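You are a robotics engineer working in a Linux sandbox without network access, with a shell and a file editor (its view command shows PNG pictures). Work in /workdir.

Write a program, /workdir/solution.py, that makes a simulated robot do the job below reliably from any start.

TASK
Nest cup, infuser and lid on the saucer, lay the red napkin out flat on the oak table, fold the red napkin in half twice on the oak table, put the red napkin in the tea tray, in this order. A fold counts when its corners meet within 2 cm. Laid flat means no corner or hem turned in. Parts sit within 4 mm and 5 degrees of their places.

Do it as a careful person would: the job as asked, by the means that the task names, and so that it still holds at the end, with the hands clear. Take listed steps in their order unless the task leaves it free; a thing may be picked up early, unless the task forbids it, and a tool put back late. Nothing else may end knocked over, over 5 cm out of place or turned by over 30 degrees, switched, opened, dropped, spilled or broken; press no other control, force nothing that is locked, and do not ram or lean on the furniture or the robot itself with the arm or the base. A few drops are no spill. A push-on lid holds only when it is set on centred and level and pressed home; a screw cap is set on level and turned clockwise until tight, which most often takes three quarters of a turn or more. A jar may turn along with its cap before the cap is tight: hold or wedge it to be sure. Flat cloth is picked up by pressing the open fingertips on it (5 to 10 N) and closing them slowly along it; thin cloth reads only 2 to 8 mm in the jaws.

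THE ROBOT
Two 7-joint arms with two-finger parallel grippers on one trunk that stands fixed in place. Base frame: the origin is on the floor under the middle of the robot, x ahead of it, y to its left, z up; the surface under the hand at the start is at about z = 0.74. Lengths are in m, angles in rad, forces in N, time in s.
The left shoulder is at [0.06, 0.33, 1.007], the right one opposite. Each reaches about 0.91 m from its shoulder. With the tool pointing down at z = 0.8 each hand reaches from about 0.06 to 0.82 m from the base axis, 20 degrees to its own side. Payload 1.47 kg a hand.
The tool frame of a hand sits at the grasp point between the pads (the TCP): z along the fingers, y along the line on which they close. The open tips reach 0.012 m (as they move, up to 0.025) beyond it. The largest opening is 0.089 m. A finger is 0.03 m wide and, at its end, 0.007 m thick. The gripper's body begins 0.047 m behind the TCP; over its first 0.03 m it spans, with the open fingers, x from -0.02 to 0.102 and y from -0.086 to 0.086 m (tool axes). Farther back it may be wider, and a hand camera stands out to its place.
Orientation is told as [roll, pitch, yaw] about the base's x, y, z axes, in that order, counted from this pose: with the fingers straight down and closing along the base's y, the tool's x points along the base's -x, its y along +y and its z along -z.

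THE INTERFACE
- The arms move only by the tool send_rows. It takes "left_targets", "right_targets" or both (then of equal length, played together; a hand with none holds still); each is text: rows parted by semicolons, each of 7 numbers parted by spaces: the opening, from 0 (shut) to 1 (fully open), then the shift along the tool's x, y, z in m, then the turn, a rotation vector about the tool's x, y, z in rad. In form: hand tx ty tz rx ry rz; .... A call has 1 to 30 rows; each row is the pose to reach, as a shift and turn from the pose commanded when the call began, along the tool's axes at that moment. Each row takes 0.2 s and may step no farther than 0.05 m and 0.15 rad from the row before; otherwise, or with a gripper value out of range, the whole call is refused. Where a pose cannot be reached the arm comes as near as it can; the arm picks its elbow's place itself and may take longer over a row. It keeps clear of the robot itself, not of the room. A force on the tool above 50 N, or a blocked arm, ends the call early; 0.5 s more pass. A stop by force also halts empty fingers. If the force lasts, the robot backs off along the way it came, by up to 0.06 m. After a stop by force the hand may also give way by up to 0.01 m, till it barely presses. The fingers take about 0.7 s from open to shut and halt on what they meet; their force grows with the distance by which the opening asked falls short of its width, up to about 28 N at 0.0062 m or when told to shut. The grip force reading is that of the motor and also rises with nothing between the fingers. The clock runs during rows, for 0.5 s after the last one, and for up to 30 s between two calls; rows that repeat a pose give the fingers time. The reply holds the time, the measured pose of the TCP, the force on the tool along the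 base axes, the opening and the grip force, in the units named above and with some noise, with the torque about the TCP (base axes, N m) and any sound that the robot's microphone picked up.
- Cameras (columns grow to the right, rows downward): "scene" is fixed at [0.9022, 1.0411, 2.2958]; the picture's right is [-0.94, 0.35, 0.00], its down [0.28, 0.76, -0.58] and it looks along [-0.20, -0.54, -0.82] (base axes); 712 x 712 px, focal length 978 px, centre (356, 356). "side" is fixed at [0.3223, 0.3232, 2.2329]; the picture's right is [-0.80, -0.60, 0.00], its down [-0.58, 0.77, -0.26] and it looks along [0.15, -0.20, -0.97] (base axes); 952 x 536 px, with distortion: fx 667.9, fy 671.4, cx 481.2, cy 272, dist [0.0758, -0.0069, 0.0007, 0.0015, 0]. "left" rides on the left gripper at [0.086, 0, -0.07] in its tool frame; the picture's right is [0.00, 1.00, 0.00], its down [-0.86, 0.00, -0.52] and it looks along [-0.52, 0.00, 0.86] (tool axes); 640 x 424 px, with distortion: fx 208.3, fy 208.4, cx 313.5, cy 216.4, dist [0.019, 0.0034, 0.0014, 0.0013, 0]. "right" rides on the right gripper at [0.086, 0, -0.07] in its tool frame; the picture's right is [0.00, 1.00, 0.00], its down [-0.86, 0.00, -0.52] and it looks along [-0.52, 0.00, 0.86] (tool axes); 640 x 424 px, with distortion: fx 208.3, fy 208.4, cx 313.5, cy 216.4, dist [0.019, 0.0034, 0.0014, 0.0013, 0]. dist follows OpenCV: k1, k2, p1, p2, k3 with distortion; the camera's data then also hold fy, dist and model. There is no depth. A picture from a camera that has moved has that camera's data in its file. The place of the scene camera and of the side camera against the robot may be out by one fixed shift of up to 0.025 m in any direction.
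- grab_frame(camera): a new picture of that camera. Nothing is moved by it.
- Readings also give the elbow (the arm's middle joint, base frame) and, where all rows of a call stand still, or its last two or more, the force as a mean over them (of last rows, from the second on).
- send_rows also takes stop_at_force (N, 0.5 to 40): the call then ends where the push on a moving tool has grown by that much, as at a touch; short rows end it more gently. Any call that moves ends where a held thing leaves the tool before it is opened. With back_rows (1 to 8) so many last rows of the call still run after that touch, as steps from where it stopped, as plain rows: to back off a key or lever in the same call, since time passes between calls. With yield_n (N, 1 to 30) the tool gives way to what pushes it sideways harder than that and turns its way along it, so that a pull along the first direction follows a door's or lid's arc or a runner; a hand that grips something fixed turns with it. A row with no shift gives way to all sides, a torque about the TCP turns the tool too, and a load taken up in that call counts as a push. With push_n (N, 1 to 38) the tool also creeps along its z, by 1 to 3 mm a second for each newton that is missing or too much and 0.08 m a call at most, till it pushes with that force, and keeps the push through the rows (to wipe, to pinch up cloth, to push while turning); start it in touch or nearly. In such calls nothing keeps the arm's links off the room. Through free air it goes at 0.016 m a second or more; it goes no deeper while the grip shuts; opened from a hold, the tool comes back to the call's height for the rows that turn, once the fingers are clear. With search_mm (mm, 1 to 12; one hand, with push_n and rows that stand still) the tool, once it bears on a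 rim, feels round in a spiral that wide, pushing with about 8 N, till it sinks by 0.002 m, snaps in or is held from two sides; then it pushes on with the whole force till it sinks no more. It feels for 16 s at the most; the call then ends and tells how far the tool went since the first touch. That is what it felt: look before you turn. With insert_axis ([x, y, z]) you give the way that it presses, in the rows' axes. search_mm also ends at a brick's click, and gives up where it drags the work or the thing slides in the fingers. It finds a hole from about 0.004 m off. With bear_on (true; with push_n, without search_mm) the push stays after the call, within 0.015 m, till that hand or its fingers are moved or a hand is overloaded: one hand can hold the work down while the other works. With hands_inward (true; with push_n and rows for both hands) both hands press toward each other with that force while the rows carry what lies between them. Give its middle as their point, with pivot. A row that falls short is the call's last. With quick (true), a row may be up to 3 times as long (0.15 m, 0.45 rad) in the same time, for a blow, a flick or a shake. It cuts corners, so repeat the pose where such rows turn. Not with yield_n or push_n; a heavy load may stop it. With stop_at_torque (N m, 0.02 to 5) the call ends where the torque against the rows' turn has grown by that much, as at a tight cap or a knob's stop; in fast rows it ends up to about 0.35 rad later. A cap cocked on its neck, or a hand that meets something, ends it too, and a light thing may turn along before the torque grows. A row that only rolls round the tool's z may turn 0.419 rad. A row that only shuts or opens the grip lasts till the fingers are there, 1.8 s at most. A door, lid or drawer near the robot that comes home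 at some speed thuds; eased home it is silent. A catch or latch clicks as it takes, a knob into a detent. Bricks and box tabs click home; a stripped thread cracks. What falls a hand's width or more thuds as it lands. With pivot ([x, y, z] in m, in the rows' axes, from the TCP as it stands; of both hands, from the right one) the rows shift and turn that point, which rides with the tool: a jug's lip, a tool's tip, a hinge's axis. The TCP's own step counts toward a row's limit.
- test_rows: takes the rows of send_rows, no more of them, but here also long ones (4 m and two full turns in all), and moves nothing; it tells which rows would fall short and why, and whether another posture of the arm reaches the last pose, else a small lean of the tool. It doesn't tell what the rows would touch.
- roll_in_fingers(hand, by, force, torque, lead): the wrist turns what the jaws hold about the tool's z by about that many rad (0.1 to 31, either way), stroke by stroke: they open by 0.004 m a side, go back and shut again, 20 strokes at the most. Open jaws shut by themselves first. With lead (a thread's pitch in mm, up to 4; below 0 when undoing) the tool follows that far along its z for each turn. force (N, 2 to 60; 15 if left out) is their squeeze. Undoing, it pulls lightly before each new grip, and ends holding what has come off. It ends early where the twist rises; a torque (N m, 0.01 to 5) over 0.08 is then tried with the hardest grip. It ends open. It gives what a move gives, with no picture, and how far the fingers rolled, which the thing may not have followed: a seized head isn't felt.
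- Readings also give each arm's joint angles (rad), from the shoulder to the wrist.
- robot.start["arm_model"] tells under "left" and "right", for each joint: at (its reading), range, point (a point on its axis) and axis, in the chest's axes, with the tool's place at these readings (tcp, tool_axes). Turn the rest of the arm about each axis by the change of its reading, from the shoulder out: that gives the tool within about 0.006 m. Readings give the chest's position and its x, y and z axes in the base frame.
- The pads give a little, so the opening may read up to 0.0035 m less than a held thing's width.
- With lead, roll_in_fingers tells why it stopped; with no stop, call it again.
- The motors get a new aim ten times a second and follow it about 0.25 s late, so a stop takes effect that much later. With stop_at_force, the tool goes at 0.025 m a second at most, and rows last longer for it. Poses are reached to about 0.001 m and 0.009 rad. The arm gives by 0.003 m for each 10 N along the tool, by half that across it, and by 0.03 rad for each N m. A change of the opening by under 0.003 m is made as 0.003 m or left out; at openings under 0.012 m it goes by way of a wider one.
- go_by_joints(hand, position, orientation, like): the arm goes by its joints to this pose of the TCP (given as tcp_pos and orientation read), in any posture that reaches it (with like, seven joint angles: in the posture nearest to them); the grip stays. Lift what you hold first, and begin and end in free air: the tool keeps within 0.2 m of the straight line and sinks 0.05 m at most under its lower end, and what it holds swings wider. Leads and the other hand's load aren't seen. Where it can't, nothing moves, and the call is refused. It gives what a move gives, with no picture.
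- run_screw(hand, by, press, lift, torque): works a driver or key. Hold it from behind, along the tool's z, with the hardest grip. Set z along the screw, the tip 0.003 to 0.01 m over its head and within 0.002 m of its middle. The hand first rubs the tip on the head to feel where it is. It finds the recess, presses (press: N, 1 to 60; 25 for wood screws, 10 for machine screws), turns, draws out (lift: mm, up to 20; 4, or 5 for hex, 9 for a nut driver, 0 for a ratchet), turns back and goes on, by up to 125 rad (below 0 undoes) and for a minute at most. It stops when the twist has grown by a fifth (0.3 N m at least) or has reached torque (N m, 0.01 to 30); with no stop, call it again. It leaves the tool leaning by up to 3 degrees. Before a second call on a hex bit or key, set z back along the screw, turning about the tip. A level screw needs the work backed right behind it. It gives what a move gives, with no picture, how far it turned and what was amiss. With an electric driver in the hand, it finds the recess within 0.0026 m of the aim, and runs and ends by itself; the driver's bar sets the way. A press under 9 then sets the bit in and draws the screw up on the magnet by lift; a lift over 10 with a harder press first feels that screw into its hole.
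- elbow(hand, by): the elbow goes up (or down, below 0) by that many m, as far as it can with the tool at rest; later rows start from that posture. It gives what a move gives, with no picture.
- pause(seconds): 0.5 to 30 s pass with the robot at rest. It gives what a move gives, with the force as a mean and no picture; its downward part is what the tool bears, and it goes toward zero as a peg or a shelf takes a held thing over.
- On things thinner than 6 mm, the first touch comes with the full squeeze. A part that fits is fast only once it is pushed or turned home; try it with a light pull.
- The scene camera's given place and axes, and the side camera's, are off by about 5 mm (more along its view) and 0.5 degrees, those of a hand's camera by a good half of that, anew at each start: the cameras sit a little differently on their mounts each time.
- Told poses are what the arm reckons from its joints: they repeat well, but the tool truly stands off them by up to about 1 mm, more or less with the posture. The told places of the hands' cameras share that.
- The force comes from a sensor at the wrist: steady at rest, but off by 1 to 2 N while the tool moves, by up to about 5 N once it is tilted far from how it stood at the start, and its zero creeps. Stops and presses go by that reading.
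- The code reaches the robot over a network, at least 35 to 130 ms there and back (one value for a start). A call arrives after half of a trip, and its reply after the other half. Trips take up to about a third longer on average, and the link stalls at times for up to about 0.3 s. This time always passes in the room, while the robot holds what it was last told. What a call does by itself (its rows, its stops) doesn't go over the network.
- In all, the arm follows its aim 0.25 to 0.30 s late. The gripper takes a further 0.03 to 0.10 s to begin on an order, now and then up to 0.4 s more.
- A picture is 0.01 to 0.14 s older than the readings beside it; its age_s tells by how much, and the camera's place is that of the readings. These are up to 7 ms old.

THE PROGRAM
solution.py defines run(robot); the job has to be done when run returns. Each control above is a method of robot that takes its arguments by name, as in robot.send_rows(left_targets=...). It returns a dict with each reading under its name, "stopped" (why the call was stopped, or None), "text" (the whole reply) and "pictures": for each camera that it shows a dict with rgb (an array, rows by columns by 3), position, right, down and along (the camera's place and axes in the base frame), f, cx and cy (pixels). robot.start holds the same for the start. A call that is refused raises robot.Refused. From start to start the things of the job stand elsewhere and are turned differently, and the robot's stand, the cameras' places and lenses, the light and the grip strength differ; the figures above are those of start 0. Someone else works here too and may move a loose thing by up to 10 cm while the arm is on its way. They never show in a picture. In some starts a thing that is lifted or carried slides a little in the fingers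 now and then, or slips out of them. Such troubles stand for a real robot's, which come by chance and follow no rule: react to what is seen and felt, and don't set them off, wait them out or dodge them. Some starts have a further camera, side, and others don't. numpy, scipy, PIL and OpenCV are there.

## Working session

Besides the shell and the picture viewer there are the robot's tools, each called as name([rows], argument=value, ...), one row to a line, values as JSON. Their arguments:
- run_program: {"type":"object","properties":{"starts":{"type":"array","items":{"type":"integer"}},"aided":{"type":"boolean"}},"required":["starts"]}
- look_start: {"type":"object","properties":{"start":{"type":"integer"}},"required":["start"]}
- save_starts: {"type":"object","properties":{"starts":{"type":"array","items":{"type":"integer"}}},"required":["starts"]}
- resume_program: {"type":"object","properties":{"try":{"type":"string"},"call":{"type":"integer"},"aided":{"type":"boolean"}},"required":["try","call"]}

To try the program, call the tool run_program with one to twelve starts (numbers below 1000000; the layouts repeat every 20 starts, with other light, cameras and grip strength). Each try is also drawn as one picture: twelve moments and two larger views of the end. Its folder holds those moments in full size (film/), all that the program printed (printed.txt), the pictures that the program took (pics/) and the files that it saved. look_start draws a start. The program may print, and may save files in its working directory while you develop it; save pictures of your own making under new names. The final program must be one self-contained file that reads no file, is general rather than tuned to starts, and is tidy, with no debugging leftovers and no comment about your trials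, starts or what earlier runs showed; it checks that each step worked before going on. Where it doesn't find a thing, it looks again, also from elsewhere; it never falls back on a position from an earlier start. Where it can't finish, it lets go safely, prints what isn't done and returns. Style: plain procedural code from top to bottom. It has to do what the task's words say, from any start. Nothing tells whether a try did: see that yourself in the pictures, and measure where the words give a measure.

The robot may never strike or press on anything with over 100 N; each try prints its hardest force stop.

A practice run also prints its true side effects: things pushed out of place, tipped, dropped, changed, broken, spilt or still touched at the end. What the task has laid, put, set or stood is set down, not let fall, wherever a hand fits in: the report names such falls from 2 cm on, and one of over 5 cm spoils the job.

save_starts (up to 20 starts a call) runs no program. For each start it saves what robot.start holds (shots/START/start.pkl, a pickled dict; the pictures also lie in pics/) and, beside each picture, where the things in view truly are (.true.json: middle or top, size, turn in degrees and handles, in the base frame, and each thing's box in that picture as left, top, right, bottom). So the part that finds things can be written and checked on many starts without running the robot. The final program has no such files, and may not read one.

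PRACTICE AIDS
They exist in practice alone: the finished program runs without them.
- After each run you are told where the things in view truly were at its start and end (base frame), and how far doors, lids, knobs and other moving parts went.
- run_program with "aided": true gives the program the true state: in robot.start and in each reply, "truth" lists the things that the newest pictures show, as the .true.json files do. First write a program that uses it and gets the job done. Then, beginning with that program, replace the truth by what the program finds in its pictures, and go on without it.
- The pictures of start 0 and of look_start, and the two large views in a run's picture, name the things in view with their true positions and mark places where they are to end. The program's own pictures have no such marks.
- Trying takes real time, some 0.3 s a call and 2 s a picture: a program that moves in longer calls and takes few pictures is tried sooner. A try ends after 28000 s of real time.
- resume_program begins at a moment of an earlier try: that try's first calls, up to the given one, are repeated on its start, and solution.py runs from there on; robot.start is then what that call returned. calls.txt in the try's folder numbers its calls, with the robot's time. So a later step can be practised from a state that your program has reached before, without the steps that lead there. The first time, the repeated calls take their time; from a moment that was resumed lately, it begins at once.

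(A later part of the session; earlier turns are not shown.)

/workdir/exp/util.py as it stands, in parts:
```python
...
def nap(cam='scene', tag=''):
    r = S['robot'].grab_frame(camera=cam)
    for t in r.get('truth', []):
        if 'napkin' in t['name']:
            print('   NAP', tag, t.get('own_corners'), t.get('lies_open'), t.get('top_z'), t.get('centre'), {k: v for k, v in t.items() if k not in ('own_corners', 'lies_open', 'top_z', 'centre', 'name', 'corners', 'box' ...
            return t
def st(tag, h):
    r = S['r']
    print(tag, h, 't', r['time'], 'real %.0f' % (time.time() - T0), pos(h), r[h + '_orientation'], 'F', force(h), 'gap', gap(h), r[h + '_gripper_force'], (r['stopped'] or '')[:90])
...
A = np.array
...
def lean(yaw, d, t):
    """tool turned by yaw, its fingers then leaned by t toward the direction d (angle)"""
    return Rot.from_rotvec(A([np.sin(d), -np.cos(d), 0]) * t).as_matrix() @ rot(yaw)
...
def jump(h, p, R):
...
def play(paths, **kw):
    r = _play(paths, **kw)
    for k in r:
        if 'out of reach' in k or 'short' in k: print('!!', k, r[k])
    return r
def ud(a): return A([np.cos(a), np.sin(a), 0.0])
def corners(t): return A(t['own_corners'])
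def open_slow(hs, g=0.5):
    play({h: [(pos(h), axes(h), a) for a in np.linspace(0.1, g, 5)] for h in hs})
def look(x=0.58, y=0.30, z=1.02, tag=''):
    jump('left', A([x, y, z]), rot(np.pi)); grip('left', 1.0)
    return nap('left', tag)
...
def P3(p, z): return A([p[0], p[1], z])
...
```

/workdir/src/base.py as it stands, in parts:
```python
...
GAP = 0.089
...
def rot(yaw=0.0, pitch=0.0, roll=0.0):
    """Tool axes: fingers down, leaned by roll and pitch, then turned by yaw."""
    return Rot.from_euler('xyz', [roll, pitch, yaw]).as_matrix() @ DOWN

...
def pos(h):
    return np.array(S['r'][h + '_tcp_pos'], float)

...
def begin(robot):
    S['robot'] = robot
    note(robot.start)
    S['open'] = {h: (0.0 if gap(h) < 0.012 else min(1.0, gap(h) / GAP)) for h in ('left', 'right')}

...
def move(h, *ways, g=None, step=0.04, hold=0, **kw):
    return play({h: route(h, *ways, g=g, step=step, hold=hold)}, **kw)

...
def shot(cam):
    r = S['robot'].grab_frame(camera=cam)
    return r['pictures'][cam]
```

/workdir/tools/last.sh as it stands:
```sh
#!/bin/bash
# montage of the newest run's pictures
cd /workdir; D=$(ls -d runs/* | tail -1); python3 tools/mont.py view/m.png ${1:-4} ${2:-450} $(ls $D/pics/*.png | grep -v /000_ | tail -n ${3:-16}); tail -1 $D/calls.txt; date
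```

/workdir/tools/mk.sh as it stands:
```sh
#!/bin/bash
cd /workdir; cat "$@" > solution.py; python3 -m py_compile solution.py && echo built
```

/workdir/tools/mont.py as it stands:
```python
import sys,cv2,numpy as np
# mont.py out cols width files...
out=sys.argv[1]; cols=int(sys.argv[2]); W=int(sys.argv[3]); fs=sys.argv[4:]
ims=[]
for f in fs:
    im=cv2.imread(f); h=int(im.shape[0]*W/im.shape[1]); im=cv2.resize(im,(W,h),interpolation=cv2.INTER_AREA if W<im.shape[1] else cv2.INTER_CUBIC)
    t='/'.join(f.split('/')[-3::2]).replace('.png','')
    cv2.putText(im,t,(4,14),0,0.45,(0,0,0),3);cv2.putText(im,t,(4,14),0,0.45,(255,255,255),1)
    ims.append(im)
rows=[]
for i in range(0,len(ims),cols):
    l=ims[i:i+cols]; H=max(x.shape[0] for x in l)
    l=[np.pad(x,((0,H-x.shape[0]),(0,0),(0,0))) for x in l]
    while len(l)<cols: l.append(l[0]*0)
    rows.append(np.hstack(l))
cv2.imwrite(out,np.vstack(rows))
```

View /workdir/runs/023_start0/pics/160_left.png

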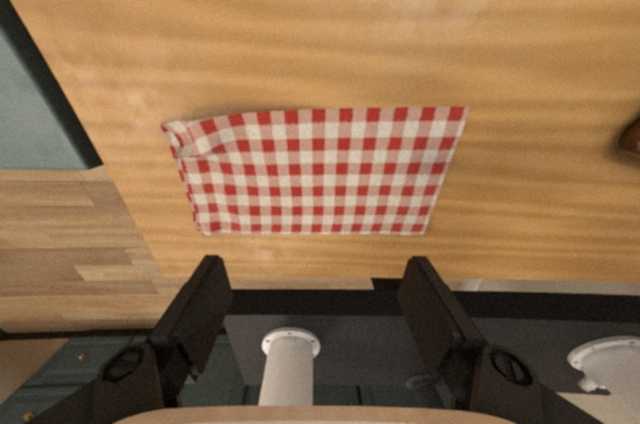

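```bash
cd /workdir && cat > exp/h1.py <<'EOF'
def run(robot):
    begin(robot)
    C = corners(nap('left')); h = 'right'
    jump('left', A([0.45, 0.45, 1.0]), rot(np.pi))
    R = rot(np.pi)
    g = 0.5
    # open corner at the right end: edge push along +y, near the corner
    p = A([0.385, 0.118, 0]); inward = A([0, 1.0, 0]); inner = 0.028
    c = p + inward * (inner - g * GAP / 2)
    jump(h, P3(c, 0.82), R)
    move(h, P3(c, 0.775), g=g)
    move(h, P3(c, 0.752), step=0.004, stop_at_force=3); st('touch', h); shot(h)
    play({h: [(pos(h), R, g)] * 3}, push_n=7)
    a0 = g
    for a in (0.4, 0.3, 0.2, 0.1, 0.0):
        q = pos(h)
        play({h: [(q + inward * (a0 - b) * GAP / 2, R, b) for b in (0.5 * (a0 + a), a)]}, push_n=7); a0 = a
        st('a%.1f' % a, h); nap(h)
    move(h, pos(h) + [0, 0, 0.06]); st('up', h); nap(h)
EOF
tools/mk.sh src/base.py exp/util.py exp/h1.py
```

```text
built
```

resume_program(try="023_start0", call=124, aided=true)

```text
start 0: the program ran to its end; ended at 214 s after 19 calls; force stops 0; side effects: napkin is still touched; picture: runs/030_start0/film.png
truly, at the start (base frame, m): green cup middle [0.584, -0.339, 0.783], turned -108.0 degrees; steel infuser middle [0.48, -0.305, 0.777], turned -108.0 degrees; green lid middle [0.563, -0.227, 0.761], turned -108.0 degrees; red napkin middle [0.708, 0.429, 0.758], its own corners [[0.748, 0.464, 0.741], [0.803, 0.397, 0.744], [0.682, 0.284, 0.741], [0.596, 0.501, 0.741]], 32% lying open; oak table top [0.674, -0.085, 0.74], turned 90.0 degrees; tea tray top [0.538, -0.303, 0.746], turned 72.0 degrees; tea tray middle [0.538, -0.303, 0.751], turned 72.0 degrees; saucer middle [0.49, -0.453, 0.752], turned -108.0 degrees
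truly, at the end (base frame, m): green cup middle [0.584, -0.339, 0.783], turned -108.0 degrees; steel infuser middle [0.48, -0.305, 0.777], turned -108.0 degrees; green lid middle [0.563, -0.227, 0.761], turned -108.0 degrees; red napkin middle [0.436, 0.281, 0.745], its own corners [[0.362, 0.451, 0.741], [0.36, 0.123, 0.742], [0.369, 0.147, 0.813], [0.36, 0.442, 0.741]], 48% lying open; oak table top [0.674, -0.085, 0.74], turned 90.0 degrees; tea tray top [0.538, -0.303, 0.746], turned 72.0 degrees
   NAP  [[0.364, 0.453, 0.741], [0.362, 0.116, 0.741], [0.36, 0.12, 0.742], [0.362, 0.444, 0.741]] 0.49 0.758 [0.439, 0.283, 0.742] {}
jump left took 1.6 [-0.279, -0.225, -0.021, 2.182, -0.003, 1.185, -0.297] [0.046, 0.327, 1.304] [0.     0.001  0.0005] None
jump right took 2.4 [0.665, 0.49, 0.316, 1.852, -0.201, 0.831, 1.082] [0.193, -0.2049, 1.2418] [ 0.0002 -0.0006 -0.0001] None
touch right t 205.0 real 9 [0.3847 0.1242 0.7656] [0.0, 0.0, -3.141] F [-0.3  0.7  0.9] gap 0.0444 0.4 stopped in row 5 (right hand): the force on the tool changed by as much as was asked; the 
a0.4 right t 207.4 real 17 [0.3854 0.1311 0.7652] [0.0, -0.005, -3.138] F [-1.3  1.   6.8] gap 0.0361 0.5 
   NAP  [[0.364, 0.453, 0.741], [0.362, 0.115, 0.741], [0.361, 0.118, 0.742], [0.362, 0.444, 0.741]] 0.49 0.758 [0.439, 0.282, 0.741] {}
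a0.3 right t 208.6 real 22 [0.3861 0.1347 0.7663] [0.002, 0.007, 3.135] F [-1.  -1.3  9. ] gap 0.0244 1.0 
   NAP  [[0.362, 0.451, 0.741], [0.362, 0.121, 0.74], [0.365, 0.123, 0.746], [0.36, 0.442, 0.741]] 0.48 0.758 [0.438, 0.281, 0.742] {}
a0.2 right t 209.8 real 28 [0.3863 0.1389 0.7664] [0.002, -0.002, -3.14] F [-0.7 -2.1  8.9] gap 0.0147 1.1 
   NAP  [[0.362, 0.451, 0.741], [0.365, 0.123, 0.741], [0.37, 0.135, 0.758], [0.36, 0.442, 0.741]] 0.48 0.76 [0.436, 0.281, 0.742] {}
a0.1 right t 211.5 real 34 [0.386  0.1432 0.7665] [-0.004, 0.002, -3.14] F [-0.4 -0.9  6.4] gap 0.008 0.0 
   NAP  [[0.362, 0.451, 0.741], [0.361, 0.123, 0.741], [0.37, 0.14, 0.757], [0.36, 0.442, 0.741]] 0.48 0.76 [0.435, 0.281, 0.742] {}
a0.0 right t 212.7 real 40 [0.3863 0.1471 0.7665] [0.001, 0.002, -3.14] F [-0.2 -1.7  8.2] gap 0.0021 5.1 
   NAP  [[0.362, 0.451, 0.741], [0.361, 0.126, 0.743], [0.37, 0.147, 0.757], [0.36, 0.442, 0.741]] 0.48 0.759 [0.435, 0.281, 0.742] {}
up right t 213.8 real 44 [0.3847 0.1468 0.8221] [0.009, -0.003, 3.136] F [-0.1  0.2  0.2] gap 0.0021 4.1 
   NAP  [[0.362, 0.451, 0.741], [0.36, 0.123, 0.742], [0.369, 0.147, 0.813], [0.36, 0.442, 0.741]] 0.48 0.814 [0.436, 0.281, 0.745] {}
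```

```bash
cd /workdir && cat > tools/crop.py <<'EOF'
import sys,cv2,numpy as np
# crop.py out cols x0 y0 x1 y1 scale files
out=sys.argv[1]; cols=int(sys.argv[2]); x0,y0,x1,y1=map(int,sys.argv[3:7]); s=float(sys.argv[7]); fs=sys.argv[8:]
ims=[]
for f in fs:
    im=cv2.resize(cv2.imread(f)[y0:y1,x0:x1],None,fx=s,fy=s,interpolation=cv2.INTER_CUBIC)
    t=f.split('/')[-1].replace('.png','')
    cv2.putText(im,t,(4,14),0,0.45,(0,0,0),3);cv2.putText(im,t,(4,14),0,0.45,(255,255,255),1)
    ims.append(im)
while len(ims)%cols: ims.append(ims[0]*0)
cv2.imwrite(out,np.vstack([np.hstack(ims[i:i+cols]) for i in range(0,len(ims),cols)]))
EOF
python3 tools/crop.py view/m.png 4 230 170 400 320 2.2 $(ls runs/030_start0/pics/*right.png | grep -v 000_)
```

```text
(no output)
```

View /workdir/view/m.png

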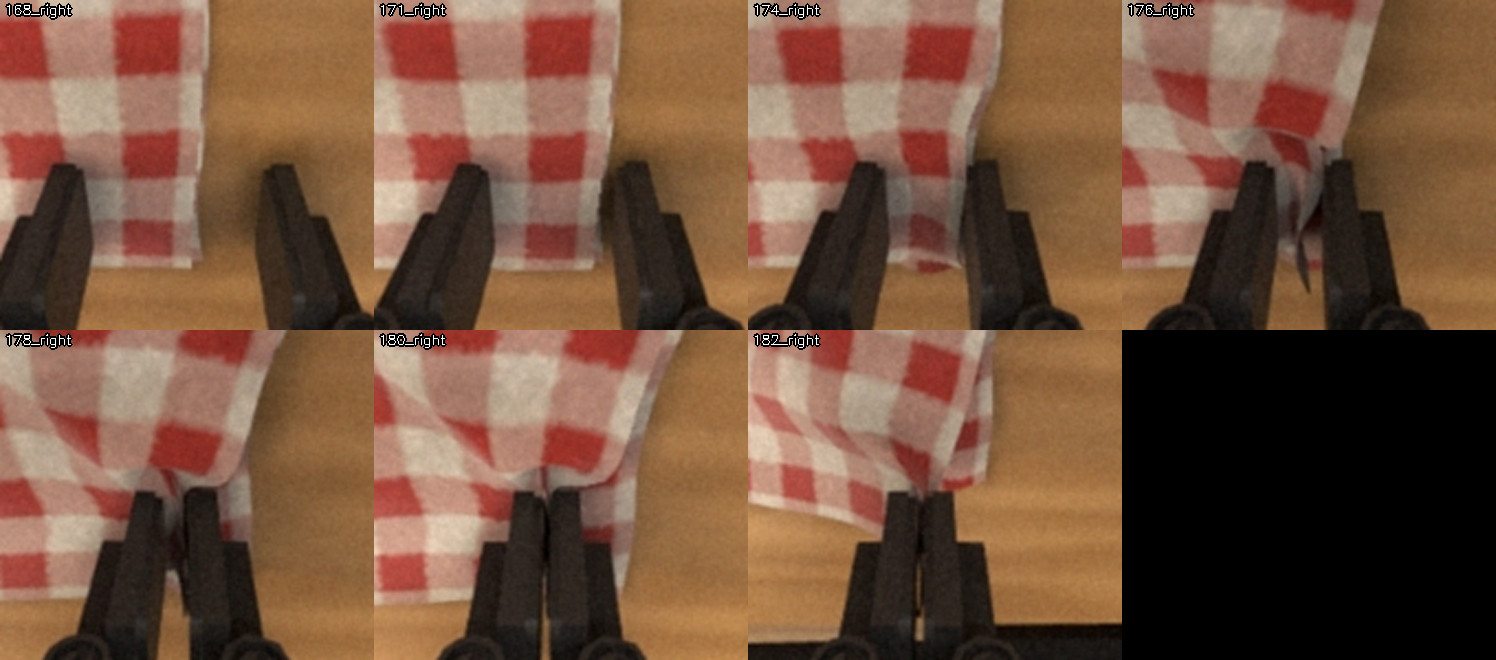

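```bash
cd /workdir && cat > exp/h2.py <<'EOF'
def edge_grip(h, p, inward, yaw, roll0, roll1, g=0.5, inner=0.028, push=7, n=5, watch=False):
    a_in = np.arctan2(inward[1], inward[0])
    R = lean(yaw, a_in, roll0)
    c = p + inward * (inner - g * GAP / 2)
    top = lambda R, z: P3(c, z) - R[:, 2] * 0.0236
    jump(h, top(R, 0.79), R)
    move(h, top(R, 0.75), g=g)
    move(h, top(R, 0.73), step=0.004, stop_at_force=3); st('touch', h)
    q = pos(h); t = q + R[:, 2] * 0.0236
    rows = [(q, R, g)] * 3
    for a in list(np.linspace(g, 0.1, n)[1:]) + [0, 0]:
        s = 1 - a / g
        Rr = lean(yaw, a_in, roll0 + (roll1 - roll0) * s)
        drop = g * GAP / 2 * np.sin(roll0) - a * GAP / 2 * np.sin(roll0 + (roll1 - roll0) * s)
        rows.append((t + inward * (g - a) * GAP / 2 - Rr[:, 2] * 0.0236 - A([0, 0, drop]), Rr, a))
    play({h: rows}, push_n=push); st('pinched', h); nap(h)
def run(robot):
    begin(robot)
    C = corners(nap('left')); h = 'right'
    jump('left', A([0.45, 0.45, 1.0]), rot(np.pi))
    edge_grip(h, A([0.385, 0.118, 0]), A([0, 1.0, 0]), np.pi, 0.07, 0.12)
    move(h, pos(h) + [0, 0, 0.06]); st('up', h); nap(h)
EOF
tools/mk.sh src/base.py exp/util.py exp/h2.py
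```

```text
built
```

resume_program(try="023_start0", call=124, aided=true)

```text
start 0: the program ran to its end; ended at 208 s after 9 calls; force stops 0; side effects: napkin is still touched; picture: runs/031_start0/film.png
truly, at the start (base frame, m): green cup middle [0.584, -0.339, 0.783], turned -108.0 degrees; steel infuser middle [0.48, -0.305, 0.777], turned -108.0 degrees; green lid middle [0.563, -0.227, 0.761], turned -108.0 degrees; red napkin middle [0.708, 0.429, 0.758], its own corners [[0.748, 0.464, 0.741], [0.803, 0.397, 0.744], [0.682, 0.284, 0.741], [0.596, 0.501, 0.741]], 32% lying open; oak table top [0.674, -0.085, 0.74], turned 90.0 degrees; tea tray top [0.538, -0.303, 0.746], turned 72.0 degrees; tea tray middle [0.538, -0.303, 0.751], turned 72.0 degrees; saucer middle [0.49, -0.453, 0.752], turned -108.0 degrees
truly, at the end (base frame, m): green cup middle [0.584, -0.339, 0.783], turned -108.0 degrees; steel infuser middle [0.48, -0.305, 0.777], turned -108.0 degrees; green lid middle [0.563, -0.227, 0.761], turned -108.0 degrees; red napkin middle [0.438, 0.281, 0.749], its own corners [[0.363, 0.451, 0.741], [0.363, 0.12, 0.741], [0.365, 0.146, 0.799], [0.355, 0.433, 0.741]], 47% lying open; oak table top [0.674, -0.085, 0.74], turned 90.0 degrees; tea tray top [0.538, -0.303, 0.746], turned 72.0 degrees
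   NAP  [[0.364, 0.453, 0.741], [0.362, 0.116, 0.741], [0.36, 0.12, 0.742], [0.362, 0.444, 0.741]] 0.49 0.758 [0.439, 0.283, 0.742] {}
jump left took 2.2 [-0.278, -0.225, -0.017, 2.183, -0.005, 1.185, -0.295] [0.046, 0.327, 1.304] [ 0.     -0.0005  0.0001] None
jump right took 1.6 [1.121, 0.461, -0.201, 1.915, 0.202, 0.731, 0.792] [0.1461, -0.1758, 1.2469] [0.0003 0.0015 0.0003] None
touch right t 204.1 real 9 [0.3852 0.1216 0.7655] [-0.07, 0.002, -3.142] F [-0.4  0.1  1.2] gap 0.0444 0.0 stopped in row 4 (right hand): the force on the tool changed by as much as was asked; the 
pinched right t 206.5 real 18 [0.3855 0.1432 0.7664] [-0.12, 0.002, -3.142] F [-0.1 -0.6  5.4] gap 0.0016 28.1 
   NAP  [[0.363, 0.453, 0.741], [0.367, 0.135, 0.74], [0.365, 0.146, 0.741], [0.36, 0.442, 0.741]] 0.47 0.764 [0.439, 0.284, 0.742] {}
up right t 207.7 real 23 [0.3851 0.1424 0.8237] [-0.117, 0.0, -3.14] F [0.  0.3 0.1] gap 0.0016 27.5 
   NAP  [[0.363, 0.451, 0.741], [0.363, 0.12, 0.741], [0.365, 0.146, 0.799], [0.355, 0.433, 0.741]] 0.47 0.812 [0.438, 0.281, 0.749] {}
```

```bash
cd /workdir && cat > tools/cr.sh <<'EOF'
#!/bin/bash
cd /workdir; D=$(ls -d runs/* | tail -1); python3 tools/crop.py view/m.png ${2:-4} 210 150 420 320 1.7 $(ls $D/pics/*$1.png | grep -v 000_)
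EOF
chmod +x tools/cr.sh; tools/cr.sh right 2
```

```text
(no output)
```

View /workdir/view/m.png

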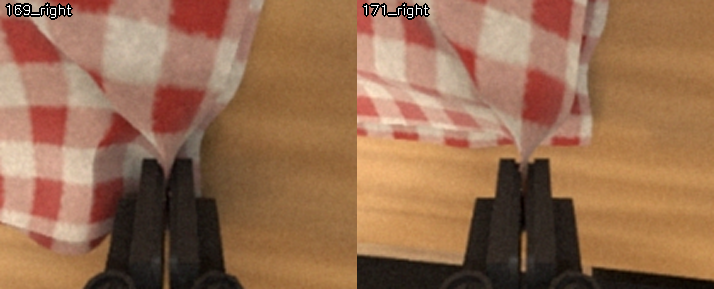

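```bash
cd /workdir && tail -3 runs/027_start0/printed.txt | cut -c1-200; cat > exp/h3.py <<'EOF'
def run(robot):
    begin(robot)
    C = corners(nap('left')); h = 'left'
    e = C[0] - C[1]; a = np.arctan2(e[1], e[0]); e = ud(a); n = ud(a + np.pi / 2)
    mo = (C[0] + C[1]) / 2
    def marg(C): print('  margins', np.round(1000 * A([(C[1] - C[2]) @ n, (C[0] - C[3]) @ n, (C[1] - C[2]) @ e, (C[0] - C[3]) @ e]), 1), 'mid', np.round((C[0] + C[1]) / 2 - mo, 4))
    marg(C)
    R = rot(a + np.pi / 2)
    for along, back, sl in ((0.08, 0.115, -0.010), (0.0, 0.115, -0.006), (0.0, 0.04, 0.004)):
        c = mo + along * e - back * n
        jump(h, P3(c, 0.80), R)
        move(h, P3(c, 0.768), g=0.9)
        move(h, P3(c, 0.745), step=0.004, stop_at_force=2); st('touch', h)
        q = pos(h)
        play({h: [(q, R, 0.9)] * 2 + [(q + n * sl * s, R, 0.9) for s in (0.33, 0.66, 1, 1)]}, push_n=3); st('slid', h)
        marg(corners(nap(h)))
        move(h, pos(h) + [0, 0, 0.06])
        marg(corners(nap(h)))
EOF
tools/mk.sh src/base.py exp/util.py exp/h3.py
```

```text
jump right took 1.6 [0.569, -0.213, -0.017, 2.32, 0.002, 1.033, 0.553] [0.0509, -0.337, 1.3041] [0.0005 0.0004 0.0001] None
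jump left took 1.6 [0.063, -0.117, 0.01, 2.281, -0.003, 0.979, 0.077] [0.0781, 0.3279, 1.3041] [0.     0.0001 0.0004] None
   NAP  [[0.6, 0.413, 0.741], [0.285, 0.293, 0.741], [0.286, 0.285, 0.742], [0.587, 0.411, 0.741]] 0.5 0.77 [0.467, 0.28, 0.742] {}
built
```

resume_program(try="027_start0", call=120, aided=true)

```text
start 0: the program ran to its end; ended at 227 s after 22 calls; force stops 0; side effects: none; picture: runs/032_start0/film.png
truly, at the start (base frame, m): green cup middle [0.584, -0.339, 0.783], turned -108.0 degrees; steel infuser middle [0.48, -0.305, 0.777], turned -108.0 degrees; green lid middle [0.563, -0.227, 0.761], turned -108.0 degrees; red napkin middle [0.708, 0.429, 0.758], its own corners [[0.748, 0.464, 0.741], [0.803, 0.397, 0.744], [0.682, 0.284, 0.741], [0.596, 0.501, 0.741]], 32% lying open; oak table top [0.674, -0.085, 0.74], turned 90.0 degrees; tea tray top [0.538, -0.303, 0.746], turned 72.0 degrees; tea tray middle [0.538, -0.303, 0.751], turned 72.0 degrees; saucer middle [0.49, -0.453, 0.752], turned -108.0 degrees
truly, at the end (base frame, m): green cup middle [0.584, -0.339, 0.783], turned -108.0 degrees; steel infuser middle [0.48, -0.305, 0.777], turned -108.0 degrees; green lid middle [0.563, -0.227, 0.761], turned -108.0 degrees; red napkin middle [0.471, 0.272, 0.741], its own corners [[0.606, 0.402, 0.741], [0.291, 0.292, 0.742], [0.291, 0.283, 0.742], [0.591, 0.4, 0.741]], 51% lying open; oak table top [0.674, -0.085, 0.74], turned 90.0 degrees; tea tray top [0.538, -0.303, 0.746], turned 72.0 degrees; tea tray middle [0.538, -0.303, 0.751], turned 72.0 degrees; saucer middle [0.49, -0.453, 0.752], turned -108.0 degrees
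28, 0.742] {}
  margins [ 7.8 -2.8  1.9 12.9] mid [0. 0. 0.]
jump left took 2.1 [-0.244, 0.375, 0.367, 2.105, -0.206, 0.696, -0.951] [0.213, 0.349, 1.262] [ 0.0003 -0.0001 -0.0001] None
touch left t 207.7 real 9 [0.5587 0.274  0.7576] [0.0, 0.0, 1.934] F [-0.1  0.1  0.8] gap 0.08 0.1 stopped in row 5 (left hand): the force on the tool changed by as much as was asked; the c
slid left t 209.5 real 14 [0.5618 0.2654 0.7571] [0.0, -0.002, 1.934] F [-1.1  1.2  3.9] gap 0.08 1.2 
   NAP  [[0.603, 0.406, 0.741], [0.29, 0.295, 0.742], [0.29, 0.287, 0.742], [0.588, 0.404, 0.741]] 0.5 0.757 [0.47, 0.274, 0.741] {}
  margins [ 7.5 -3.5  2.8 14.7] mid [ 0.004  -0.0025  0.0005]
   NAP  [[0.603, 0.406, 0.741], [0.29, 0.295, 0.742], [0.29, 0.287, 0.742], [0.589, 0.404, 0.741]] 0.51 0.756 [0.47, 0.275, 0.741] {}
  margins [ 7.5 -3.1  2.8 13.8] mid [ 0.004  -0.0025  0.0005]
jump left took 1.4 [0.12, 0.166, 0.079, 2.384, -0.031, 0.593, -0.986] [0.1592, 0.314, 1.287] [-0.0003 -0.0003  0.0001] None
touch left t 214.8 real 22 [0.4834 0.2459 0.7573] [0.0, -0.002, 1.932] F [0.  0.1 0.9] gap 0.08 0.3 stopped in row 5 (left hand): the force on the tool changed by as much as was asked; the c
slid left t 216.7 real 26 [0.4853 0.24   0.7572] [0.0, -0.003, 1.932] F [-0.8  0.9  3. ] gap 0.08 1.0 
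   NAP  [[0.604, 0.401, 0.741], [0.293, 0.292, 0.742], [0.293, 0.284, 0.742], [0.589, 0.399, 0.741]] 0.51 0.755 [0.472, 0.27, 0.742] {}
  margins [ 7.5 -3.5  2.8 14.7] mid [ 0.006  -0.0065  0.0005]
   NAP  [[0.604, 0.401, 0.741], [0.292, 0.292, 0.742], [0.293, 0.284, 0.742], [0.589, 0.399, 0.741]] 0.51 0.755 [0.472, 0.27, 0.741] {}
  margins [ 7.8 -3.5  1.9 14.7] mid [ 0.0055 -0.0065  0.0005]
jump left took 1.9 [0.014, 0.072, 0.023, 2.51, -0.005, 0.562, -1.166] [0.1329, 0.3278, 1.296] [-0.0001 -0.0003 -0.0001] None
touch left t 223.1 real 34 [0.4571 0.3159 0.7579] [0.0, -0.002, 1.935] F [-0.1  0.1  0.9] gap 0.08 0.1 stopped in row 5 (left hand): the force on the tool changed by as much as was asked; the c
slid left t 225.0 real 39 [0.4556 0.3191 0.7576] [0.0, -0.001, 1.934] F [ 0.3 -0.8  2.6] gap 0.08 0.9 
   NAP  [[0.606, 0.402, 0.741], [0.291, 0.292, 0.742], [0.291, 0.283, 0.742], [0.591, 0.4, 0.741]] 0.51 0.756 [0.471, 0.272, 0.741] {}
  margins [ 8.4 -3.5  3.2 14.7] mid [ 0.006  -0.006   0.0005]
   NAP  [[0.606, 0.402, 0.741], [0.291, 0.292, 0.742], [0.291, 0.283, 0.742], [0.591, 0.4, 0.741]] 0.51 0.756 [0.471, 0.272, 0.741] {}
  margins [ 8.4 -3.5  3.2 14.7] mid [ 0.006  -0.006   0.0005]
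```

```bash
cd /workdir && tools/last.sh 3 520 6
```

```text
142 227.2 s grab_frame
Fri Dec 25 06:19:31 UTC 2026
```

View /workdir/view/m.png

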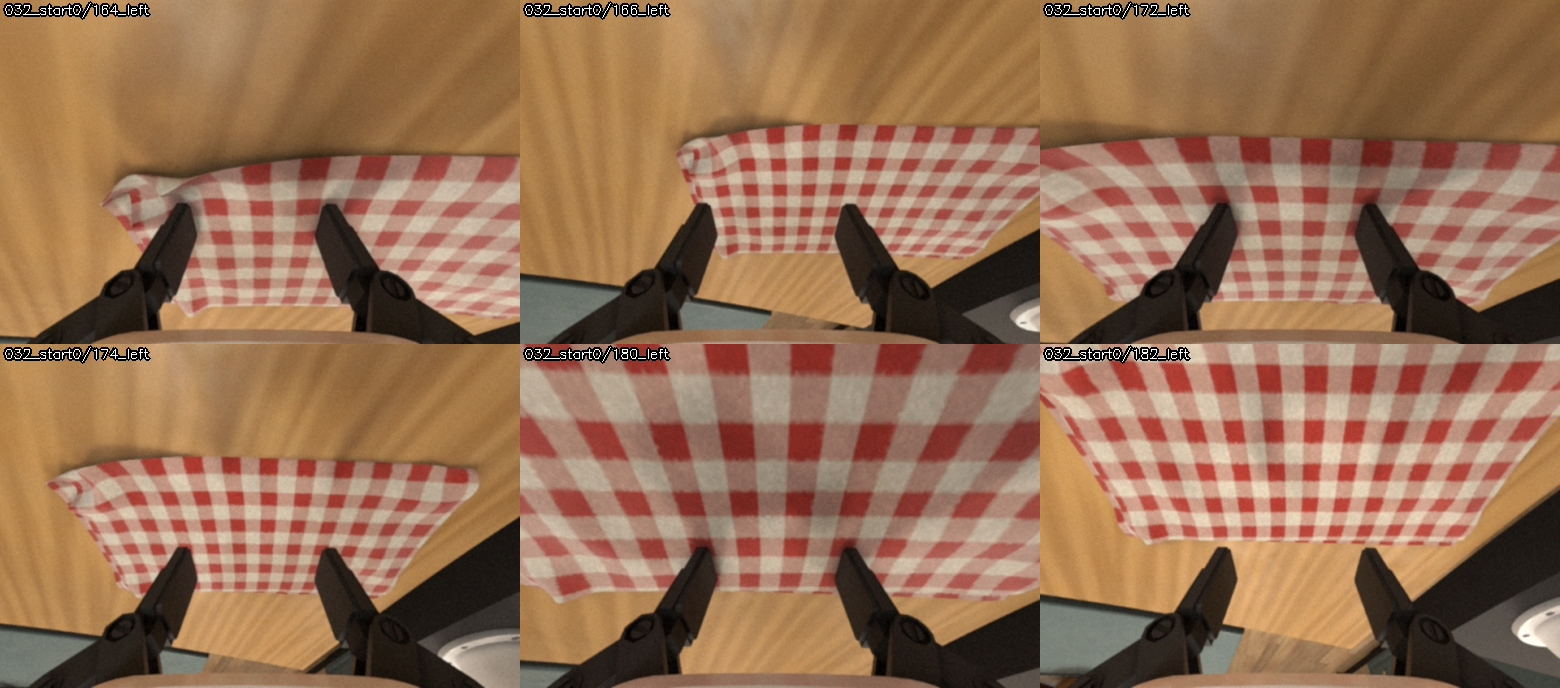

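```bash
cd /workdir && cat > exp/h4.py <<'EOF'
def run(robot):
    begin(robot)
    C = corners(nap('left')); h = 'left'
    e = C[0] - C[1]; a = np.arctan2(e[1], e[0]); e = ud(a); n = ud(a + np.pi / 2)
    R = rot(a + np.pi / 2)
    for push, g, back, steps in ((1.5, 0.4, 0.012, 7), (3, 0.4, 0.012, 7), (3, 0.8, 0.012, 14), (7, 0.8, 0.012, 14)):
        C = corners(nap(h))
        mo = (C[0] + C[1]) / 2
        c = mo - back * n
        move(h, (P3(c, 0.80), R), g=g)
        move(h, P3(c, 0.772), g=g)
        move(h, P3(c, 0.745), step=0.004, stop_at_force=1.5)
        q = pos(h)
        play({h: [(q, R, g)] * 3 + [(q, R, b) for b in np.linspace(g, 0.1, steps)[1:]] + [(q, R, 0)] * 2}, push_n=push); st('pinched %s %s' % (push, g), h)
        D = corners(nap(h))
        print('  short bottom %.1f top %.1f' % (1000 * ((C[0] - C[1]) @ e - (D[0] - D[1]) @ e), 1000 * ((C[3] - C[2]) @ e - (D[3] - D[2]) @ e)))
        move(h, pos(h) + [0, 0, 0.04]); shot(h)
        move(h, pos(h) - [0, 0, 0.038])
        q = pos(h)
        play({h: [(q, R, b) for b in np.linspace(0.1, g, 5)]}, push_n=2)
        move(h, pos(h) + [0, 0, 0.08])
    nap(h)
EOF
sed -i "s/print('   NAP'/S.get('quiet') or print('   NAP'/" exp/util.py; tools/mk.sh src/base.py exp/util.py exp/h4.py
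```

```text
built
```

resume_program(try="027_start0", call=120, aided=true)

```text
start 0: the program ran to its end; ended at 273 s after 46 calls; force stops 0; side effects: none; picture: runs/033_start0/film.png
truly, at the start (base frame, m): green cup middle [0.584, -0.339, 0.783], turned -108.0 degrees; steel infuser middle [0.48, -0.305, 0.777], turned -108.0 degrees; green lid middle [0.563, -0.227, 0.761], turned -108.0 degrees; red napkin middle [0.708, 0.429, 0.758], its own corners [[0.748, 0.464, 0.741], [0.803, 0.397, 0.744], [0.682, 0.284, 0.741], [0.596, 0.501, 0.741]], 32% lying open; oak table top [0.674, -0.085, 0.74], turned 90.0 degrees; tea tray top [0.538, -0.303, 0.746], turned 72.0 degrees; tea tray middle [0.538, -0.303, 0.751], turned 72.0 degrees; saucer middle [0.49, -0.453, 0.752], turned -108.0 degrees
truly, at the end (base frame, m): green cup middle [0.584, -0.339, 0.783], turned -108.0 degrees; steel infuser middle [0.48, -0.305, 0.777], turned -108.0 degrees; green lid middle [0.563, -0.227, 0.761], turned -108.0 degrees; red napkin middle [0.464, 0.296, 0.743], its own corners [[0.583, 0.426, 0.741], [0.294, 0.323, 0.741], [0.294, 0.322, 0.742], [0.558, 0.427, 0.741]], 48% lying open; oak table top [0.674, -0.085, 0.74], turned 90.0 degrees; tea tray top [0.538, -0.303, 0.746], turned 72.0 degrees; tea tray middle [0.538, -0.303, 0.751], turned 72.0 degrees; saucer middle [0.49, -0.453, 0.752], turned -108.0 degrees
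   NAP  [[0.6, 0.413, 0.741], [0.285, 0.293, 0.741], [0.286, 0.285, 0.742], [0.587, 0.411, 0.741]] 0.5 0.77 [0.467, 0.28, 0.742] {}
   NAP  [[0.6, 0.413, 0.741], [0.285, 0.293, 0.741], [0.286, 0.285, 0.742], [0.587, 0.411, 0.741]] 0.5 0.77 [0.467, 0.28, 0.742] {}
pinched 1.5 0.4 left t 215.7 real 33 [0.4467 0.3417 0.7665] [-0.002, -0.002, 1.934] F [0.4 0.3 0.5] gap 0.0 11.8 
   NAP  [[0.596, 0.415, 0.741], [0.288, 0.299, 0.741], [0.289, 0.296, 0.742], [0.58, 0.413, 0.741]] 0.5 0.757 [0.467, 0.283, 0.742] {}
  short bottom 8.0 top 12.5
   NAP  [[0.596, 0.415, 0.741], [0.285, 0.295, 0.741], [0.286, 0.292, 0.743], [0.58, 0.413, 0.741]] 0.5 0.757 [0.465, 0.282, 0.742] {}
pinched 3 0.4 left t 234.1 real 83 [0.4455 0.3436 0.7662] [-0.002, 0.0, 1.936] F [-0.7  0.   3. ] gap 0.0 10.8 
   NAP  [[0.591, 0.417, 0.741], [0.286, 0.298, 0.741], [0.286, 0.295, 0.742], [0.575, 0.415, 0.741]] 0.49 0.757 [0.464, 0.284, 0.742] {}
  short bottom 6.0 top 5.0
   NAP  [[0.593, 0.417, 0.741], [0.286, 0.298, 0.741], [0.286, 0.295, 0.742], [0.576, 0.415, 0.741]] 0.5 0.757 [0.464, 0.284, 0.742] {}
pinched 3 0.8 left t 250.0 real 131 [0.4438 0.346  0.7672] [-0.004, -0.003, 1.932] F [-0.3  0.   2.8] gap 0.0124 23.3 
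   NAP  [[0.571, 0.423, 0.741], [0.304, 0.323, 0.741], [0.307, 0.324, 0.742], [0.545, 0.421, 0.741]] 0.46 0.765 [0.464, 0.291, 0.743] {}
  short bottom 44.1 top 56.8
   NAP  [[0.585, 0.422, 0.741], [0.285, 0.302, 0.741], [0.287, 0.305, 0.742], [0.548, 0.425, 0.741]] 0.49 0.757 [0.46, 0.289, 0.743] {}
pinched 7 0.8 left t 266.6 real 175 [0.4408 0.3511 0.7667] [-0.004, 0.0, 1.937] F [-1.4 -0.8  6.6] gap 0.0032 17.9 
   NAP  [[0.553, 0.431, 0.741], [0.31, 0.334, 0.741], [0.312, 0.335, 0.742], [0.529, 0.43, 0.741]] 0.44 0.773 [0.462, 0.299, 0.744] {}
  short bottom 61.5 top 50.0
   NAP  [[0.583, 0.426, 0.741], [0.294, 0.323, 0.741], [0.294, 0.322, 0.742], [0.558, 0.427, 0.741]] 0.48 0.767 [0.464, 0.296, 0.743] {}
```

```bash
cd /workdir && tools/last.sh 3 520 12; grep -E "short|pinched" $(ls -d runs/* | tail -1)/printed.txt
```

```text
166 272.5 s grab_frame
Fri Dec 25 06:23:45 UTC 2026
pinched 1.5 0.4 left t 215.7 real 33 [0.4467 0.3417 0.7665] [-0.002, -0.002, 1.934] F [0.4 0.3 0.5] gap 0.0 11.8 
  short bottom 8.0 top 12.5
pinched 3 0.4 left t 234.1 real 83 [0.4455 0.3436 0.7662] [-0.002, 0.0, 1.936] F [-0.7  0.   3. ] gap 0.0 10.8 
  short bottom 6.0 top 5.0
pinched 3 0.8 left t 250.0 real 131 [0.4438 0.346  0.7672] [-0.004, -0.003, 1.932] F [-0.3  0.   2.8] gap 0.0124 23.3 
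  short bottom 44.1 top 56.8
pinched 7 0.8 left t 266.6 real 175 [0.4408 0.3511 0.7667] [-0.004, 0.0, 1.937] F [-1.4 -0.8  6.6] gap 0.0032 17.9 
  short bottom 61.5 top 50.0
```

View /workdir/view/m.png

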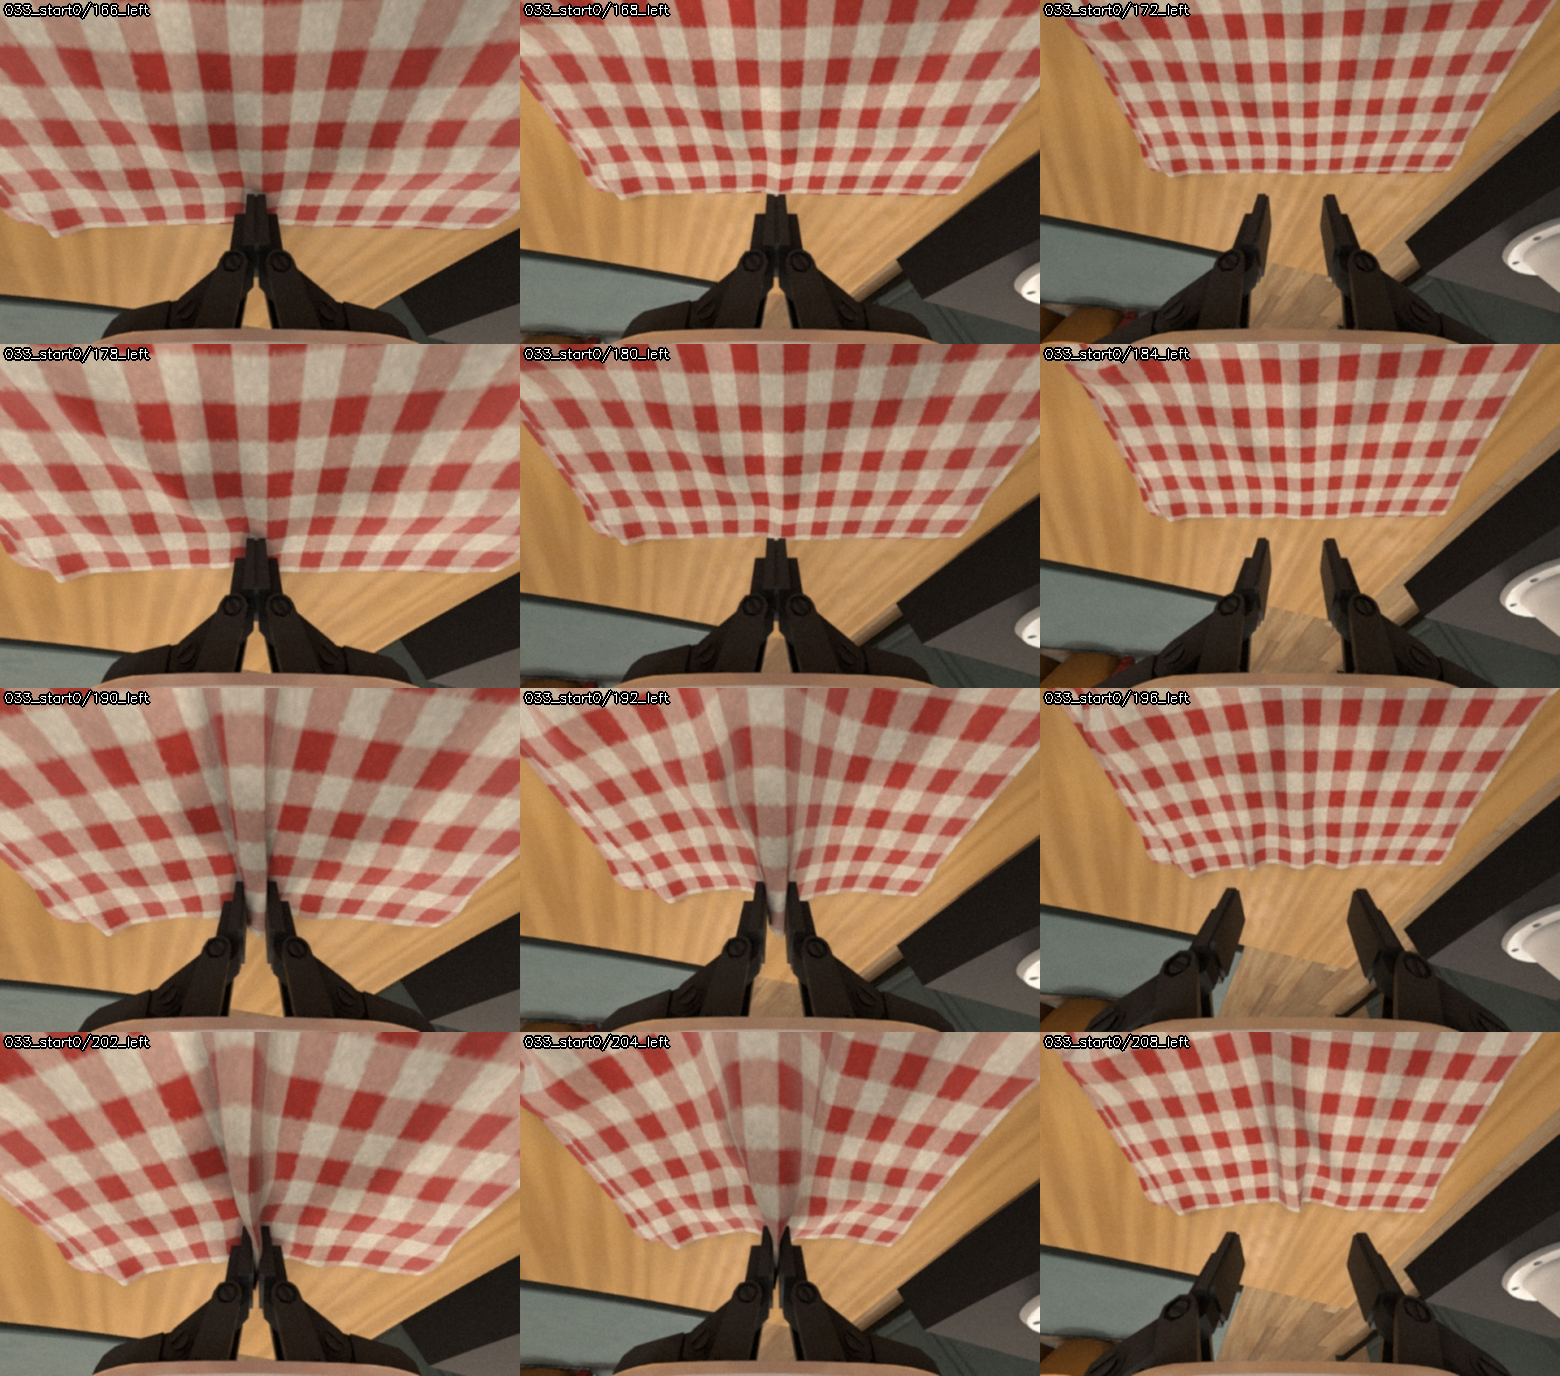

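```bash
cd /workdir && cat >> exp/util.py <<'EOF'
def reach_of(g): return float(np.interp(g, [0.3, 0.5, 0.7, 1.0], [0.0254, 0.0236, 0.0207, 0.012]))
def wide(h, c, R, g=0.85, push=6, steps=14):
    z = 0.74 + reach_of(g)
    move(h, (P3(c, z + 0.05), R), g=g)
    move(h, P3(c, z + 0.01), g=g)
    move(h, P3(c, z - 0.012), step=0.004, stop_at_force=1.5)
    q = pos(h)
    play({h: [(q, R, g)] * 3 + [(q, R, b) for b in np.linspace(g, 0.1, steps)[1:]] + [(q, R, 0)] * 2}, push_n=push); st('pinched %s %s' % (push, g), h)
def spread(C):
    return np.round(1000 * max(np.linalg.norm(a - b) for a in C for b in C), 1)
EOF
cat > exp/h5.py <<'EOF'
def run(robot):
    begin(robot)
    C = corners(nap('left')); h = 'left'
    R = rot(np.pi)
    c = A([0.443, C[:, 1].mean(), 0])
    wide(h, c, R); nap(h)
    def go(ps, **kw): move(h, *[A([0.443, c[1] + y, z + 0.0255]) for y, z in ps], **kw)
    go([(0, 0.80), (0, 0.89), (0.06, 0.89)], step=0.025, hold=3); nap('scene'); shot(h)
    go([(0.03, 0.87), (-0.08, 0.775), (-0.11, 0.748)], step=0.02); nap('scene')
    open_slow((h,), 0.6); nap(h)
    move(h, pos(h) + [0, 0, 0.09])
    print(spread(corners(look(0.46, 0.25, 0.90))))
EOF
tools/mk.sh src/base.py exp/util.py exp/h5.py
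```

```text
built
```

resume_program(try="023_start0", call=124, aided=true)

```text
start 0: the program ran to its end; ended at 220 s after 17 calls; force stops 0; side effects: none; picture: runs/034_start0/film.png
truly, at the start (base frame, m): green cup middle [0.584, -0.339, 0.783], turned -108.0 degrees; steel infuser middle [0.48, -0.305, 0.777], turned -108.0 degrees; green lid middle [0.563, -0.227, 0.761], turned -108.0 degrees; red napkin middle [0.708, 0.429, 0.758], its own corners [[0.748, 0.464, 0.741], [0.803, 0.397, 0.744], [0.682, 0.284, 0.741], [0.596, 0.501, 0.741]], 32% lying open; oak table top [0.674, -0.085, 0.74], turned 90.0 degrees; tea tray top [0.538, -0.303, 0.746], turned 72.0 degrees; tea tray middle [0.538, -0.303, 0.751], turned 72.0 degrees; saucer middle [0.49, -0.453, 0.752], turned -108.0 degrees
truly, at the end (base frame, m): green cup middle [0.584, -0.339, 0.783], turned -108.0 degrees; steel infuser middle [0.48, -0.305, 0.777], turned -108.0 degrees; green lid middle [0.563, -0.227, 0.761], turned -108.0 degrees; red napkin middle [0.439, 0.23, 0.744], its own corners [[0.37, 0.324, 0.741], [0.386, 0.299, 0.741], [0.359, 0.29, 0.741], [0.361, 0.3, 0.742]], 26% lying open; oak table top [0.674, -0.085, 0.74], turned 90.0 degrees; tea tray top [0.538, -0.303, 0.746], turned 72.0 degrees; tea tray middle [0.538, -0.303, 0.751], turned 72.0 degrees; saucer middle [0.49, -0.453, 0.752], turned -108.0 degrees
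   NAP  [[0.364, 0.453, 0.741], [0.362, 0.116, 0.741], [0.36, 0.12, 0.742], [0.362, 0.444, 0.741]] 0.49 0.758 [0.439, 0.283, 0.742] {}
pinched 6 0.85 left t 206.3 real 26 [0.4453 0.2835 0.7662] [0.0, 0.003, 3.14] F [-1.4 -0.3  6.5] gap 0.0023 27.8 
   NAP  [[0.369, 0.432, 0.741], [0.367, 0.137, 0.743], [0.365, 0.154, 0.744], [0.366, 0.414, 0.741]] 0.41 0.774 [0.441, 0.284, 0.744] {}
   NAP  [[0.371, 0.318, 0.741], [0.373, 0.302, 0.741], [0.363, 0.316, 0.758], [0.369, 0.358, 0.757]] 0.09 0.919 [0.439, 0.341, 0.824] {}
   NAP  [[0.37, 0.324, 0.741], [0.386, 0.299, 0.741], [0.359, 0.29, 0.741], [0.361, 0.3, 0.743]] 0.24 0.78 [0.439, 0.232, 0.746] {}
   NAP  [[0.37, 0.324, 0.741], [0.386, 0.299, 0.741], [0.359, 0.29, 0.741], [0.361, 0.3, 0.742]] 0.26 0.768 [0.439, 0.23, 0.744] {}
jump left took 1.2 [0.103, -0.117, 0.093, 2.375, 0.014, 0.883, 0.183] [0.0769, 0.3229, 1.3039] [0.     0.0004 0.    ] None
   NAP  [[0.37, 0.324, 0.741], [0.386, 0.299, 0.741], [0.359, 0.29, 0.741], [0.361, 0.3, 0.742]] 0.26 0.768 [0.439, 0.23, 0.744] {}
35.7
```

```bash
cd /workdir && tools/last.sh 3 420 6
```

```text
141 220.0 s grab_frame
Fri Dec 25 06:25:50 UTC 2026
```

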